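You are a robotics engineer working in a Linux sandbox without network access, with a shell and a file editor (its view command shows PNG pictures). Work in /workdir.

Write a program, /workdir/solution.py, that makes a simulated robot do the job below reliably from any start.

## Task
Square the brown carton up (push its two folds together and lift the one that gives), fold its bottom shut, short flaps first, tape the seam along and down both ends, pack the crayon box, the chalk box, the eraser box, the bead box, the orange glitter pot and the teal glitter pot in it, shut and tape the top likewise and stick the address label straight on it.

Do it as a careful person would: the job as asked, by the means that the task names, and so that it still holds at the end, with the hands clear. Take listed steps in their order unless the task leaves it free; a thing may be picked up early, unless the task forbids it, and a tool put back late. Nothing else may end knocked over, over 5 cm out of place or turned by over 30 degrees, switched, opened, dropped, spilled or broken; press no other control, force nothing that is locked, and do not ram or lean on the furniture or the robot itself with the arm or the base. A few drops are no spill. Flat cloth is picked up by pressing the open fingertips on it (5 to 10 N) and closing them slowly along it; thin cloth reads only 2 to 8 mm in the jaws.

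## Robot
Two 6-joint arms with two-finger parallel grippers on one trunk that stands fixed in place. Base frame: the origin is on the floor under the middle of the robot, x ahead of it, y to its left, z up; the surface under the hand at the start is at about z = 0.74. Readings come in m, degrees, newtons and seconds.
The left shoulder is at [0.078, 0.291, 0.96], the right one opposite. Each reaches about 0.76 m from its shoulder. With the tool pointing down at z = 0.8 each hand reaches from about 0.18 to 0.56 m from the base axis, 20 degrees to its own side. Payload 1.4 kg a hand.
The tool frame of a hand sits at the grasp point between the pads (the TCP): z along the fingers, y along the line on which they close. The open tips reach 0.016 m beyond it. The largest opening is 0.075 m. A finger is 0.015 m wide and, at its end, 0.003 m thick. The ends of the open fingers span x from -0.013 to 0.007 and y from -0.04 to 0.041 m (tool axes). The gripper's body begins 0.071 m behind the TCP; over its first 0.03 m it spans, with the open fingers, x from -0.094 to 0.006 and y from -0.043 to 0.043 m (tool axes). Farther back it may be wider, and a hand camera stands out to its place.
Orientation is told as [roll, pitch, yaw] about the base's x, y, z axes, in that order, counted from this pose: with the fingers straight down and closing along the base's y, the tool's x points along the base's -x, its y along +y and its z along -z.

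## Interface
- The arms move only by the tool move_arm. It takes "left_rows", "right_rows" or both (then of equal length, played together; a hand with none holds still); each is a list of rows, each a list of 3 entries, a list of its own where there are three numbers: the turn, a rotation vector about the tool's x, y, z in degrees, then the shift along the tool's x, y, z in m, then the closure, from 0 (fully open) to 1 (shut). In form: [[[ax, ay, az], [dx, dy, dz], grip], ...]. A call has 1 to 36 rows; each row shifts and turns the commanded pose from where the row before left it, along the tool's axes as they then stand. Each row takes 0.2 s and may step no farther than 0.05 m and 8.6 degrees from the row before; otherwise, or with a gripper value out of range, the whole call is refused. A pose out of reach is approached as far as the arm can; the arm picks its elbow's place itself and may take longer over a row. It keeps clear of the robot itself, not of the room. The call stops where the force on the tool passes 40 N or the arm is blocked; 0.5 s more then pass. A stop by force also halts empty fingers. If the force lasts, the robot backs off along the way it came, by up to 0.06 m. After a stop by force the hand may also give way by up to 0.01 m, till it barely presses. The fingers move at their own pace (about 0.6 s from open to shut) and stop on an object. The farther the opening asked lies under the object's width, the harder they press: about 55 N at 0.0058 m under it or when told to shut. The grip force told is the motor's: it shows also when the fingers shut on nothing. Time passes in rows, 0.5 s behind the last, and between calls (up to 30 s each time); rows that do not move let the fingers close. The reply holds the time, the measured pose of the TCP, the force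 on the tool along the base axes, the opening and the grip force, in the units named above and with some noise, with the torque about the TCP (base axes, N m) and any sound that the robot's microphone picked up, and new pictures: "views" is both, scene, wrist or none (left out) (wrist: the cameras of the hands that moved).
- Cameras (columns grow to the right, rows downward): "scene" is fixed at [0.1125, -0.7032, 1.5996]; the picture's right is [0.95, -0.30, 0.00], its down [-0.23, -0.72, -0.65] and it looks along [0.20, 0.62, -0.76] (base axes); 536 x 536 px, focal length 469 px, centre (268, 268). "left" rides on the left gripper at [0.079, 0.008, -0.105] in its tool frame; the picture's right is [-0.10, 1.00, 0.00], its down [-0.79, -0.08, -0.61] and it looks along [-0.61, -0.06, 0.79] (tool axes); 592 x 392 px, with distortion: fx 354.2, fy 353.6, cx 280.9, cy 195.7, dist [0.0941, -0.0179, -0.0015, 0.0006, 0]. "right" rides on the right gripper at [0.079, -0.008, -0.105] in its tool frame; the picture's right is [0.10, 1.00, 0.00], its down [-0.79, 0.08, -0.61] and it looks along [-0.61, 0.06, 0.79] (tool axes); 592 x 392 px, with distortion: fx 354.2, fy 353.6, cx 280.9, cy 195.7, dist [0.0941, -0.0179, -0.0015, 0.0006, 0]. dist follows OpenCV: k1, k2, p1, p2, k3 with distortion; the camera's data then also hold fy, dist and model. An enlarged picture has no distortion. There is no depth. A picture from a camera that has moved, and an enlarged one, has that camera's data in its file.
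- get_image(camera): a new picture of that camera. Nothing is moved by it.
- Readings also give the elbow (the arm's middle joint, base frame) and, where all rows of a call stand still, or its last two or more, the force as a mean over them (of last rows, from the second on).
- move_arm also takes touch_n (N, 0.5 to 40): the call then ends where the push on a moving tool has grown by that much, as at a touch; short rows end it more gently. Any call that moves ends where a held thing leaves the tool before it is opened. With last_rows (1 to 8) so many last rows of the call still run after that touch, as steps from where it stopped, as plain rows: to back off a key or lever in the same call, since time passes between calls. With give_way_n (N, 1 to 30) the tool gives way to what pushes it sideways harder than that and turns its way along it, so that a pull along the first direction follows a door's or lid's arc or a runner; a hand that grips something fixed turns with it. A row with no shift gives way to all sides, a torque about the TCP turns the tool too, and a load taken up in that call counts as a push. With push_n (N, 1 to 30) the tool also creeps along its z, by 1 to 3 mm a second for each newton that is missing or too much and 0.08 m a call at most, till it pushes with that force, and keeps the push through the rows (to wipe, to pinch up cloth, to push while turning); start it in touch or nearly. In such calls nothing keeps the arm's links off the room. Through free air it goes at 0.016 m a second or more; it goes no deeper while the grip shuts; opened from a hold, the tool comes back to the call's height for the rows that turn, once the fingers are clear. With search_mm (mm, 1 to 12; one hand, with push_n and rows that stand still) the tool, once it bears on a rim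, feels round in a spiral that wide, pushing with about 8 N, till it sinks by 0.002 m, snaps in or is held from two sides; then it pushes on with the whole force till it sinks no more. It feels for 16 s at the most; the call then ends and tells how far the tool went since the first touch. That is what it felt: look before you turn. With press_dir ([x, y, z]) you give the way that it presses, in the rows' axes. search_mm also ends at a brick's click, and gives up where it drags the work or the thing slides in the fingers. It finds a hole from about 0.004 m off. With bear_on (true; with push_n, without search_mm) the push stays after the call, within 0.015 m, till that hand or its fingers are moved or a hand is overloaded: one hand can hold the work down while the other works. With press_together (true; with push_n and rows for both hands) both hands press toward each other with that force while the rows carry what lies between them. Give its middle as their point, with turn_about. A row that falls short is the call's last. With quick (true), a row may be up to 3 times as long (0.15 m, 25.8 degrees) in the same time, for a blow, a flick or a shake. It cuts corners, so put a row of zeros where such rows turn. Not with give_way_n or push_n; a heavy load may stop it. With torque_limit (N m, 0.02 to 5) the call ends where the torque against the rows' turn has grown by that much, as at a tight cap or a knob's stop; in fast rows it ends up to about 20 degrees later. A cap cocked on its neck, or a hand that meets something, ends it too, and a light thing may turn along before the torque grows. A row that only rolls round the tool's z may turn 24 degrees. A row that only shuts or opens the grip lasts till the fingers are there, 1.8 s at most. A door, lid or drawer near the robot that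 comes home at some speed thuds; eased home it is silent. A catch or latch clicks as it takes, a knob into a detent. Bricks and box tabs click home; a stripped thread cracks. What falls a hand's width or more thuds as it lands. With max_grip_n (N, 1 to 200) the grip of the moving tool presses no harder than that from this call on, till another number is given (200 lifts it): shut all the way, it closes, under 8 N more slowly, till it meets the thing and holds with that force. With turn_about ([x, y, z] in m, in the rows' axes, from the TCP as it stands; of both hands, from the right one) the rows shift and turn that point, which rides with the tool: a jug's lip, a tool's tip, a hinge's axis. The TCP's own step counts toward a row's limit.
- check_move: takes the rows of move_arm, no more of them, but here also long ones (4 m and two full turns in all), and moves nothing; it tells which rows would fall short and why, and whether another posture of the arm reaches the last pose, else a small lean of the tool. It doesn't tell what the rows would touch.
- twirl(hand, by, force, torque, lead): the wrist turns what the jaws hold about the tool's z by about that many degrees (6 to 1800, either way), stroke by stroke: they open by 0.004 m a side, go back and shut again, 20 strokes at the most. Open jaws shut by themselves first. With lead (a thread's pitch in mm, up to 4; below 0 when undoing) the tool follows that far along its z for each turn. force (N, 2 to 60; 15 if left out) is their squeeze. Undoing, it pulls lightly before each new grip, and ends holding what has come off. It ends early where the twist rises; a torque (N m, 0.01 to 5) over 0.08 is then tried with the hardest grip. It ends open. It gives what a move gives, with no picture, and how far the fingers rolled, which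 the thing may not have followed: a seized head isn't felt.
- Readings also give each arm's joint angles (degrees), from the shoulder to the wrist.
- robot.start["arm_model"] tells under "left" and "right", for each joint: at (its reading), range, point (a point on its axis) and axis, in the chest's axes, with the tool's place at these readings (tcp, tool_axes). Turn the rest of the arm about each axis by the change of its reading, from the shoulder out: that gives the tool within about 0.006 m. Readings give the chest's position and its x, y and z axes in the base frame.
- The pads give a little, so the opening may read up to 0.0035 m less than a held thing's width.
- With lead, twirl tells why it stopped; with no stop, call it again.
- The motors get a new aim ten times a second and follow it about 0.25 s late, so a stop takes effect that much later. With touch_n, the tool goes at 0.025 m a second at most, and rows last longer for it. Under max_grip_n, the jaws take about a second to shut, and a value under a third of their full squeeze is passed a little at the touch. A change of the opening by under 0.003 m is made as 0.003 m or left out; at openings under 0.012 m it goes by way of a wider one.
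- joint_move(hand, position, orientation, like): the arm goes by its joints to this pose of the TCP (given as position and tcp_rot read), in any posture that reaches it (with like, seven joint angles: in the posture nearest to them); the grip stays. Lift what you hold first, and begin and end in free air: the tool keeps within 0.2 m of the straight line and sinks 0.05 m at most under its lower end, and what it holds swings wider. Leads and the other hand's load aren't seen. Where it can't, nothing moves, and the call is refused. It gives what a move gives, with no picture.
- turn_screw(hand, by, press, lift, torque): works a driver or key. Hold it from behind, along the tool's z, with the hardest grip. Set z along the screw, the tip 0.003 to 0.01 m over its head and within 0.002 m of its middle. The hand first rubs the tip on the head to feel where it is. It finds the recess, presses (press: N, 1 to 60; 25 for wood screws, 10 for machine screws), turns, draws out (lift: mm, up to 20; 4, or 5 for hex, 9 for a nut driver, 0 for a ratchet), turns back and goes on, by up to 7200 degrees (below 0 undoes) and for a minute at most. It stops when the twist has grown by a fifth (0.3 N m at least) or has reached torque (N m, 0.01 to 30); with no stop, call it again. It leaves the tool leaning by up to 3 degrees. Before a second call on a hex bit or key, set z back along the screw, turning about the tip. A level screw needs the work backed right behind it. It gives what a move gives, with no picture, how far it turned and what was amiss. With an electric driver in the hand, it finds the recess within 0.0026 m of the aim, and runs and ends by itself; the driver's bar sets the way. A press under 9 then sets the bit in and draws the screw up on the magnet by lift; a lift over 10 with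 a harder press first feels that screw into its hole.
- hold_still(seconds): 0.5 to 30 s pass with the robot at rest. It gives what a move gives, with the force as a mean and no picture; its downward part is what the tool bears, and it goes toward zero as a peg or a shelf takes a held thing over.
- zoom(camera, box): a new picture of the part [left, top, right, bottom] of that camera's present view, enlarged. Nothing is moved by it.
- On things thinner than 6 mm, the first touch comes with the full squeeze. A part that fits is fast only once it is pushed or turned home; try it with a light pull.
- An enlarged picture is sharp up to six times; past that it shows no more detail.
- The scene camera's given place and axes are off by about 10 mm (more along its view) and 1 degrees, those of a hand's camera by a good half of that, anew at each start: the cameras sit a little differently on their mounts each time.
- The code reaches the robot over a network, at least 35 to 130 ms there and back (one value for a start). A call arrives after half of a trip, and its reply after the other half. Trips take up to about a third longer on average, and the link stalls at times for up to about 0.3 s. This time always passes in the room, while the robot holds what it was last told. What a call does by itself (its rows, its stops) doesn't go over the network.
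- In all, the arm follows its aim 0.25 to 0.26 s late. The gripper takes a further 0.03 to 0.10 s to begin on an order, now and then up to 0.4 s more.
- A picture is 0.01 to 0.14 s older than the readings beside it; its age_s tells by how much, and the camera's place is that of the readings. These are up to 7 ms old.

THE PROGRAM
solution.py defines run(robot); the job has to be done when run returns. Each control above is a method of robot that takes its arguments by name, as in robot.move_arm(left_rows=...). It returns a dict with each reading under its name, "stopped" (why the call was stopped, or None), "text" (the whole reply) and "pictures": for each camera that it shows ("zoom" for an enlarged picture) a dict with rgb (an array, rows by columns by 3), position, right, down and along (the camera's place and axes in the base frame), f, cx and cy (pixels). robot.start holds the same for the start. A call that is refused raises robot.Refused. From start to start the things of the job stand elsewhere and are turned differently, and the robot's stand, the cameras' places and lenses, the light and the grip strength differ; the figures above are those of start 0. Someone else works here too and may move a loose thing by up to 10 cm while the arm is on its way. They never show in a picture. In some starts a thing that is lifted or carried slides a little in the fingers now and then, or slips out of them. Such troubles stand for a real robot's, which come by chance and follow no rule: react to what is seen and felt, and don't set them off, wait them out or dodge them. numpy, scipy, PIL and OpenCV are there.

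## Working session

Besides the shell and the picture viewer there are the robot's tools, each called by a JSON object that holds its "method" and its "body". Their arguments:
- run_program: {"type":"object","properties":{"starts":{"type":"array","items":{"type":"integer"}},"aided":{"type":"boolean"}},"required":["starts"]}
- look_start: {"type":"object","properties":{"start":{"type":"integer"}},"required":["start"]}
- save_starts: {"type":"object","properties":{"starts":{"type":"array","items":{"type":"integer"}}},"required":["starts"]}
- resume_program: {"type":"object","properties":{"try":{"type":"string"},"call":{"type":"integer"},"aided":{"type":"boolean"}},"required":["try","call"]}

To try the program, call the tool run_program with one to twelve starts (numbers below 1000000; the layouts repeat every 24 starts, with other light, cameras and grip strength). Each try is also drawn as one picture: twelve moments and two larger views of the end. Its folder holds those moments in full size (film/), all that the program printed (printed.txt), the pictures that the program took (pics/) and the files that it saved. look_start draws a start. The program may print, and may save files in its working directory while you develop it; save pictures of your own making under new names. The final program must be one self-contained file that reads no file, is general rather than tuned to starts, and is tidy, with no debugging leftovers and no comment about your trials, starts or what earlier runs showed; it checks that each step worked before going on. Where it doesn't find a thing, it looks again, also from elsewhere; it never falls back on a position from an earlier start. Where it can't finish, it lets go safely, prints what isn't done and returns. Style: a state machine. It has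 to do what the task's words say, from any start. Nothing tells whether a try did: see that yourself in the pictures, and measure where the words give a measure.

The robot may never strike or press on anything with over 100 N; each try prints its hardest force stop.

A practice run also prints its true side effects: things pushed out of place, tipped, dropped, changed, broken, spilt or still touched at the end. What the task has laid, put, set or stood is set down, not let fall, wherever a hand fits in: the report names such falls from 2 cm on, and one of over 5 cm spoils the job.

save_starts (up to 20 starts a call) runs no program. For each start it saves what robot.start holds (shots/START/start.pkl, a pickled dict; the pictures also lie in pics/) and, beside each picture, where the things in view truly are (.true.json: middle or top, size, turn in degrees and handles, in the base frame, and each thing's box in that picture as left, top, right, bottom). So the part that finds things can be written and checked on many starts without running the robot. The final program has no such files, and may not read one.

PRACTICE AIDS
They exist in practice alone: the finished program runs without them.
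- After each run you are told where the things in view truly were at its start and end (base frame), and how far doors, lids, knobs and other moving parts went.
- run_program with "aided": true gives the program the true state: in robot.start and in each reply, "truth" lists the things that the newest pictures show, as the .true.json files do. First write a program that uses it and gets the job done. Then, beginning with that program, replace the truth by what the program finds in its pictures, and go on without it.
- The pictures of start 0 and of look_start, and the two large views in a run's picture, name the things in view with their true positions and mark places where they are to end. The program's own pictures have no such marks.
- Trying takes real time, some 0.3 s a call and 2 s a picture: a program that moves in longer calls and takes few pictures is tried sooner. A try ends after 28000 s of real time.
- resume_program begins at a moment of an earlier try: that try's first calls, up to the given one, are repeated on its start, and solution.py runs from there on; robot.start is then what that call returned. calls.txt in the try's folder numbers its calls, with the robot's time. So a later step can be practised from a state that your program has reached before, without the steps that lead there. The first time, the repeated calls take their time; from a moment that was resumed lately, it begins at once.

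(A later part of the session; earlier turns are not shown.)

```bash
cd /workdir && wc -l src/*.py dev/devlib.py dev/off.py
```

```text
   136 src/a_head.py
   221 src/b_arm.py
   133 src/c_cam.py
   366 src/d_body.py
   171 src/e_flat.py
    76 src/f_carton.py
   157 src/g1_square.py
   198 src/g2_flaps.py
   124 src/g3_tape.py
    39 src/g4_turn.py
   170 src/g5_pack.py
   139 src/g6_label.py
    47 src/h_job.py
   133 dev/devlib.py
    30 dev/off.py
  2140 total
```

```bash
cd /workdir && cat src/a_head.py src/b_arm.py src/c_cam.py
```

```text
"""Erect, tape, pack, close and label a carton with two soft arms.

The job is a state machine (class Job). The arms first calibrate themselves on the flat carton.
Lengths are in metres, angles in degrees, places in the robot's base frame.
"""
import re
from collections import namedtuple

import cv2
import numpy as np
from scipy import ndimage
from scipy.optimize import least_squares
from scipy.spatial.transform import Rotation, Slerp

X, Y, Z = np.eye(3)
HANDS = ("left", "right")
SIDE = {"left": 1.0, "right": -1.0}
TABLE = 0.74


class Trouble(Exception):
    """A step did not work and could not be put right."""


# ---------------------------------------------------------------- geometry

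def vec(*numbers):
    return np.array(numbers, float)


def norm(v):
    return float(np.linalg.norm(v))


def unit(v):
    return np.asarray(v, float) / (np.linalg.norm(v, axis=-1, keepdims=True) + 1e-12)


def dot(a, b):
    return (a * b).sum(-1)


def sin(degrees):
    return np.sin(np.radians(degrees))


def cos(degrees):
    return np.cos(np.radians(degrees))


def angle_of(x, y):
    return np.degrees(np.arctan2(y, x))


def heading(v):
    return float(angle_of(v[0], v[1]))


def wrap(angle, period=360.0):
    return (angle + period / 2) % period - period / 2


def rot(axis, degrees):
    x, y, z = unit(axis)
    cross = np.array([[0, -z, y], [z, 0, -x], [-y, x, 0]])
    return np.eye(3) + sin(degrees) * cross + (1 - cos(degrees)) * cross @ cross


def rotvec(R):
    return np.degrees(Rotation.from_matrix(R).as_rotvec())


def from_rotvec(v):
    return rot(v, norm(v))


def axes(z, x=None, y=None):
    """Right-handed axes from the z axis and a hint for one of the others."""
    z = unit(z)
    y = unit(np.cross(z, x)) if x is not None else unit(np.asarray(y, float) - np.dot(y, z) * z)
    return np.column_stack([np.cross(y, z), y, z])


class Pose(namedtuple("Pose", "p R")):
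    """A place and a turn. `a @ b` chains poses, `a @ points` maps points out of the frame."""

    def __matmul__(self, other):
        if isinstance(other, Pose):
            return Pose(self.p + self.R @ other.p, self.R @ other.R)
        return self.p + np.asarray(other, float) @ self.R.T

    def inverse(self):
        return Pose(-self.R.T @ self.p, self.R.T)

    def local(self, points):
        return (np.asarray(points, float) - self.p) @ self.R

    def shifted(self, by):
        return Pose(self.p + by, self.R)

    def turned(self, R, about):
        return Pose(about + R @ (self.p - about), R @ self.R)

    def toward(self, other, part):
        turn = from_rotvec(part * rotvec(self.R.T @ other.R))
        return Pose(self.p + part * (other.p - self.p), self.R @ turn)

    @property
    def yaw(self):
        return heading(self.R[:, 0])


def stack(poses):
    return Pose(np.array([pose.p for pose in poses]), np.array([pose.R for pose in poses]))


def level(x, y, z, yaw):
    return Pose(vec(x, y, z), rot(Z, yaw))


Block = namedtuple("Block", "pose half")


def block(frame, low, high):
    """The box between two corners of a frame."""
    low, high = np.asarray(low, float), np.asarray(high, float)
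    return Block(Pose(frame @ ((low + high) / 2), frame.R), np.abs(high - low) / 2)


def distance_to(box, points):
    beyond = np.abs(box.pose.local(points)) - box.half
    return np.linalg.norm(np.maximum(beyond, 0), axis=-1) + np.minimum(beyond.max(-1), 0)


BASE = level(0, 0, 0, 0)


# ---------------------------------------------------------------- the arms

DOWN = np.diag([-1.0, 1.0, -1.0])
TIP = vec(-0.003, 0, 0.016)
WIDEST = 0.075
LIMITS = vec((-148, 173), (-88, 118), (2, 175), (-88, 88), (2, 178), (-118, 118))
FRICTION = vec(0.25, 1.05, 0.9, 1.05, 0.95, 0.9)
WIND_UP = 0.075
STIFFNESS = np.radians(vec(80, 80, 80, 10, 10, 10))

# An arm's errors: joint zeros, shift and tilt of its foot, sag of four joints under their load,
# shift and tilt of its camera. The usual values, and how far they may lie from them.
USUAL_ERRORS = vec(0, 0, .3, 1.2, .8, 0, .006, 0, 0, 0, -.8, 0, .06, .04, .45, .9, 0, 0, 0, 0, 0, 0)
ERROR_SPREAD = vec(.3, .8, .6, 1.5, 1.5, 6, .006, .005, .005, .5, .6, .3, .06, .08, .2, .4,
                   .005, .005, .005, .45, .45, .45)

# Balls that cover the hand, in the tool's axes: x, y, z, radius.
FINGER_BALLS = vec((-.003, .002, .008, .008), (-.002, .004, -.008, .008), (-.017, .004, -.009, .008),
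                   (-.005, .008, -.026, .011), (-.029, .007, -.028, .011), (-.008, .012, -.05, .014),
                   (-.042, .011, -.045, .013), (-.063, .011, -.055, .012), (-.082, .011, -.061, .011))
TIP_BALLS = [9, 10, 11, 18, 19, 20]
PALM_BALLS = vec(*[(x, y, -.086, .017) for x in (-.009, -.044, -.079) for y in (-.031, 0, .031)],
                 (-.044, 0, -.125, .036), (-.082, 0, -.118, .018), (.018, 0, -.122, .011),
                 (.046, 0, -.12, .011), (.082, 0, -.116, .021))


def chain(hand, q):
    """Tool places, tool axes, points along the links and joint loads for rows of joint angles."""
    s = SIDE[hand]
    q = np.atleast_2d(q)[:, :, None]
    out = cos(q[:, 0]) * X - s * sin(q[:, 0]) * Y
    across = np.cross(Z, out)

    def pitched(angle):
        return cos(angle) * out - sin(angle) * Z, sin(angle) * out + cos(angle) * Z

    shoulder = vec(.06, .3 * s, .96) + .02 * out
    elbow = shoulder + .264 * pitched(q[:, 1])[1]
    ahead, above = pitched(q[:, 1] + q[:, 2] - 90)
    wrist = elbow + .245 * ahead + .06 * above
    link, up = pitched(q[:, 1] + q[:, 2] + q[:, 3] - 90)
    knuckle = wrist + .074 * link
    swing, roll = s * (q[:, 4] - 90), -s * q[:, 5]
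    z = cos(swing) * link + sin(swing) * across
    side = cos(swing) * across - sin(swing) * link
    x = sin(roll) * side - cos(roll) * up
    p = knuckle + .1663 * z + .044 * x
    masses = [(1, 1.47, (shoulder + elbow) / 2), (2, .98, (elbow + wrist) / 2),
              (3, .47, .3 * wrist + .7 * knuckle), (4, 1.0, knuckle + .052 * z)]
    joints = [(1, shoulder, across), (2, elbow, across), (3, wrist, across), (4, knuckle, s * up)]
    loads = [sum((np.cross(middle - at, -9.81 * mass * Z) * axis).sum(1)
                 for link_number, mass, middle in masses if link_number >= number)
             for number, at, axis in joints]
    links = [shoulder, elbow, elbow + .06 * above, wrist, knuckle, knuckle + .055 * up]
    return p, np.stack([x, np.cross(z, x), z], -1), np.stack(links, 1), np.stack(loads, 1)


def joint_angles(hand, pose):
    """The joint angles (elbow up) of one or many tool poses; beyond reach the elbow leaves its range."""
    s = SIDE[hand]
    x, z = pose.R[..., 0], pose.R[..., 2]
    knuckle = pose.p - .1663 * z - .044 * x - vec(.06, .3 * s, .96)
    out = unit(knuckle * vec(1, 1, 0))
    across = np.cross(Z, out)
    link = unit(z - dot(z, across)[..., None] * across)
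    wrist = knuckle - .074 * link - .02 * out
    upper, fore = .264, np.hypot(.245, .06)
    span = (dot(wrist, wrist) - upper ** 2 - fore ** 2) / (2 * upper * fore)
    bend = np.degrees(np.arccos(np.clip(span, -1, 1)))
    q2 = angle_of(wrist[..., 2], dot(wrist, out)) - angle_of(upper + fore * cos(bend), fore * sin(bend))
    q3 = bend + angle_of(.245, .06) - 100 * np.maximum(span - 1, 0)
    q4 = wrap(angle_of(dot(link, out), -link[..., 2]) - q2 - q3 + 90)
    q5 = 90 + s * angle_of(dot(z, link), dot(z, across))
    under = np.cross(across, link)
    q6 = -s * angle_of(dot(under, x), dot(np.cross(under, x), z))
    return np.stack([-s * angle_of(out[..., 0], out[..., 1]), q2, q3, q4, q5, q6], -1)


def levers(hand, q, point):
    """Joint torques (rows) for a newton along each base axis (columns) at a point of the tool."""
    p, R, _, _ = chain(hand, q + .01 * np.vstack([np.zeros(6), np.eye(6)]))
    places = p + R @ point
    return (places[1:] - places[0]) / np.radians(.01)


def room_in_joints(q):
    """Degrees left to the nearest joint stop, to a straight elbow or to a locked wrist."""
    q = np.asarray(q)
    stops = np.minimum(q - LIMITS[:, 0], LIMITS[:, 1] - q).min(-1)
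    return np.minimum(stops, np.minimum((q[..., 2] - 24) / 2, 78 - np.abs(q[..., 4] - 90)))


def foot_error(hand, errors):
    foot, tilt = vec(.06, .3 * SIDE[hand], .919), from_rotvec(errors[9:12])
    return Pose(foot - tilt @ foot + errors[6:9], tilt)


def joint_errors(hand, q, errors):
    return errors[:6] + np.pad(errors[12:16] * chain(hand, q)[3], ((0, 0), (1, 1)))


def true_chain(hand, q, errors):
    """Where the tool and the links really are at these motor angles."""
    p, R, links, _ = chain(hand, q + joint_errors(hand, q, errors))
    foot = foot_error(hand, errors)
    return foot @ p, foot.R @ R, foot @ links


def read_pose(reply, hand):
    turn = Rotation.from_euler("xyz", reply[hand + "_tcp_rot"], degrees=True).as_matrix()
    return Pose(np.array(reply[hand + "_position"], float), turn @ DOWN)


def pointing(toward, tilt, roll=0.0):
    """Tool axes: straight down, then tilted so that the fingers point toward a heading, then rolled."""
    return rot(Z, toward) @ rot(Y, -tilt) @ DOWN @ rot(Z, roll)


def tip_at(point, R):
    """The tool pose that puts the middle between the fingertips at a point."""
    return Pose(np.asarray(point, float) - R @ TIP, R)


def drawn_back(pose, distance):
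    return pose.shifted(-distance * pose.R[:, 2])


def closure(width):
    return float(np.clip(1 - width / WIDEST, 0, 1))


class Arm:
    """One arm: its calibration, its last readings and what it was last told."""

    def __init__(self, hand, reply):
        self.hand = hand
        self.errors = USUAL_ERRORS.copy()
        self.sent = read_pose(reply, hand)
        self.q = self.aim = joint_angles(hand, self.sent)
        self.lead = self.bias = np.zeros(6)
        self.force = np.zeros(3)
        self.carry()
        self.width = reply[hand + "_gripper_width"]
        self.grip = closure(self.width)
        picture = reply["pictures"][hand]
        self.mount = self.sent.inverse() @ Camera(picture).pose

    def read(self, reply):
        self.q = joint_angles(self.hand, read_pose(reply, self.hand))
        self.width = reply[self.hand + "_gripper_width"]

    def carry(self, held=None, balls=np.zeros((0, 4)), weight=0.0, weight_at=np.zeros(3)):
        """Note what the hand holds: its frame in the tool's axes, balls that cover it and its weight."""
        frame = BASE if held is None else held
        self.held, self.load = held, np.c_[frame @ balls[:, :3], balls[:, 3]]
        self.weight, self.weight_at, self.presses_at = weight, frame @ weight_at, TIP

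    def pose_at(self, q):
        p, R, _ = true_chain(self.hand, q, self.errors)
        return Pose(p[0], R[0])

    @property
    def strain(self):
        """How far each motor is behind its command."""
        return self.aim + self.lead + self.bias - self.q

    def bias_for(self, q, force):
        """How far beyond these angles the soft motors must be sent to bear the load and press."""
        if not self.weight and not force.any():
            return np.zeros(6)
        return (levers(self.hand, q, self.presses_at) @ force
                + levers(self.hand, q, self.weight_at)[:, 2] * self.weight) / STIFFNESS

    def force_for(self, deflection):
        """The force at the pressing point that best explains so much give in the motors."""
        per_newton = levers(self.hand, self.q, self.presses_at) / STIFFNESS[:, None]
        return np.linalg.lstsq(per_newton / FRICTION[:, None], deflection / FRICTION, rcond=None)[0]

    @property
    def felt(self):
        """The force with which the hand presses."""
        return self.force_for(self.strain - self.bias_for(self.q, np.zeros(3)))

    @property
    def wanting(self):
        """The further force that would bring the hand to its aim."""
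        return self.force_for(self.aim - self.q + WIND_UP * self.strain)

    @property
    def pose(self):
        return self.pose_at(self.q - WIND_UP * self.strain)

    @property
    def aimed(self):
        return self.pose_at(self.aim)

    @property
    def tip(self):
        return self.pose @ TIP

    def angles(self, pose):
        """The motor angles that really bring the tool to a pose, or to each of a stack of poses."""
        foot = foot_error(self.hand, self.errors).inverse()
        q = joint_angles(self.hand, Pose(foot @ pose.p, foot.R @ pose.R))
        return q - joint_errors(self.hand, q.reshape(-1, 6), self.errors).reshape(q.shape)

    def room(self, *poses):
        return float(room_in_joints(self.angles(stack(poses))).min())

    def balls(self, q, width=None):
        """Middles (rows by balls by 3) and radii of balls that cover the arm and its load."""
        p, R, links = true_chain(self.hand, q, self.errors)
        finger = FINGER_BALLS + vec(0, (self.width if width is None else width) / 2, 0, 0)
        tool = np.vstack([finger, finger * vec(1, -1, 1, 1), PALM_BALLS, self.load])
        spots = [(0, 1, .5, .05), (0, 1, .8, .05), (1, 2, .3, .06), (2, 3, .25, .04), (2, 3, .5, .04),
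                 (2, 3, .75, .04), (2, 3, 1, .045), (3, 4, 1, .038), (4, 5, 1, .04)]
        along = np.stack([links[:, a] + part * (links[:, b] - links[:, a]) for a, b, part, _ in spots], 1)
        middles = np.concatenate([along, p[:, None] + np.einsum("nij,kj->nki", R, tool[:, :3])], 1)
        return middles, np.r_[[spot[3] for spot in spots], tool[:, 3]]


# ---------------------------------------------------------------- pictures

TABLE_GREEN = vec(115, 150, 122)


class Camera:
    """A picture with the pose and the lens of the camera that took it."""

    def __init__(self, picture):
        self.rgb = np.asarray(picture["rgb"], np.float32)
        turn = np.column_stack([picture["right"], picture["down"], picture["along"]])
        self.pose = Pose(np.array(picture["position"], float), Rotation.from_matrix(turn).as_matrix())
        self.f = vec(picture["f"], picture.get("fy", picture["f"]))
        self.c = vec(picture["cx"], picture["cy"]) - 0.5
        self.dist = np.array(picture.get("dist", np.zeros(5)), float)

    def placed(self, pose):
        other = object.__new__(Camera)
        other.__dict__.update(self.__dict__, pose=pose)
        return other

    def bend(self, n):
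        k1, k2, p1, p2, k3 = self.dist
        x, y = n[..., 0], n[..., 1]
        r2 = np.minimum(x * x + y * y, 2.0)
        k = 1 + r2 * (k1 + r2 * (k2 + r2 * k3))
        return np.stack([x * k + 2 * p1 * x * y + p2 * (r2 + 2 * x * x),
                         y * k + p1 * (r2 + 2 * y * y) + 2 * p2 * x * y], -1)

    def project(self, points):
        local = self.pose.local(points)
        return self.bend(local[..., :2] / np.maximum(local[..., 2:], 1e-3)) * self.f + self.c

    def rays(self, pixels):
        goal = (np.asarray(pixels, float) - self.c) / self.f
        n = goal.copy()
        for _ in range(6):
            n += goal - self.bend(n)
        return np.concatenate([n, np.ones_like(n[..., :1])], -1) @ self.pose.R.T

    def at_height(self, pixels, z):
        d = self.rays(pixels)
        return self.pose.p + d * ((z - self.pose.p[2]) / d[..., 2:])

    def shows(self, pixels, border=2):
        rows, columns = self.rgb.shape[:2]
        u, v = pixels[..., 0], pixels[..., 1]
        return (u > border) & (u < columns - 1 - border) & (v > border) & (v < rows - 1 - border)

    def sample(self, pixels, image=None):
        image = np.asarray(self.rgb if image is None else image, np.float32)
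        grid = np.clip(pixels, -1e4, 1e4).astype(np.float32)
        flat = grid.ndim == 2
        grid = grid[None] if flat else grid
        values = cv2.remap(image, grid[..., 0], grid[..., 1], cv2.INTER_LINEAR,
                           borderMode=cv2.BORDER_REPLICATE)
        return values[0] if flat else values

    def smooth(self, sigma=0.7):
        return cv2.GaussianBlur(self.rgb, (0, 0), sigma)


def hsv(rgb):
    """Hue in degrees, saturation from 0 to 1 and value from 0 to 255."""
    pixels = np.asarray(rgb, np.float32)
    converted = cv2.cvtColor(pixels.reshape(1, -1, 3), cv2.COLOR_RGB2HSV).reshape(pixels.shape)
    return converted[..., 0], converted[..., 1], converted[..., 2]


def coloured(rgb, hues, saturations, values=(0, 999)):
    h, s, v = hsv(rgb)
    return (((h - hues[0]) % 360 <= hues[1] - hues[0]) & (s >= saturations[0]) & (s <= saturations[1])
            & (v >= values[0]) & (v <= values[1]))


def is_table(rgb):
    return coloured(rgb, (100, 170), (.11, .45), (35, 999))


def is_board(rgb):
    return coloured(rgb, (20, 46), (.25, .56), (110, 999))


def colour_gains(rgb):
    """The gains that give the table its usual green, or None where too little of it shows."""
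    table = coloured(rgb, (98, 178), (.13, .4), (70, 999))
    return TABLE_GREEN / np.median(rgb[table], 0) if table.mean() > .08 else None


def grid(low, high, step, z):
    """Points on a level plane: rows run along x, columns along y."""
    x, y = np.meshgrid(np.arange(low[0], high[0], step), np.arange(low[1], high[1], step), indexing="ij")
    return np.stack([x, y, np.full_like(x, z)], -1)


Edges = namedtuple("Edges", "points pixels normals")


def find_edges(camera, points, along, outward, reach, judge):
    """Where a model's edge points really lie in a picture, sought across the edge.

    `judge(inner, near_inner, near_outer, outer)` gets the colours on both sides of each place and
    rates it. Returns which points were found, their pixels and the edges' normals in the picture.
    """
    pixels = camera.project(points)
    tangents = camera.project(points + along * 1e-3) - pixels
    normals = tangents[:, ::-1] * vec(-1, 1) / (np.linalg.norm(tangents, axis=1, keepdims=True) + 1e-9)
    normals *= np.sign(((camera.project(points + outward * 1e-3) - pixels) * normals).sum(1))[:, None]
    offsets = np.arange(-reach - 4, reach + 4.01, 0.5)
    spots = pixels[:, None] + offsets[None, :, None] * normals[:, None]
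    colours = camera.sample(spots, camera.smooth())
    rating = judge(colours[:, :-16], colours[:, 7:-9], colours[:, 9:-7], colours[:, 16:])
    rating = np.where(camera.shows(spots[:, 8:-8], 5), rating, 0)
    rows = np.arange(len(points))
    best = rating.argmax(1)
    found = (rating[rows, best] > 0) & (best > 0) & (best < rating.shape[1] - 1)
    best = np.clip(best, 1, rating.shape[1] - 2)
    a, b, c = (rating[rows, best + k] for k in (-1, 0, 1))
    between = np.clip(.5 * (a - c) / np.minimum(a - 2 * b + c, -1e-6), -.5, .5)
    return found, pixels + (offsets[8:-8][best] + .5 * between)[:, None] * normals, normals


def edge_misfit(camera, edges, frame=BASE):
    return ((camera.project(frame @ edges.points) - edges.pixels) * edges.normals).sum(1)


def strokes(segments):
    """Points, directions and outward directions along segments (start, end, outward, count)."""
    points = np.vstack([np.linspace(a, b, n) for a, b, _, n in segments])
    along = np.vstack([[unit(np.subtract(b, a))] * n for a, b, _, n in segments])
    return points, along, np.vstack([[out] * n for _, _, out, n in segments]).astype(float)
```

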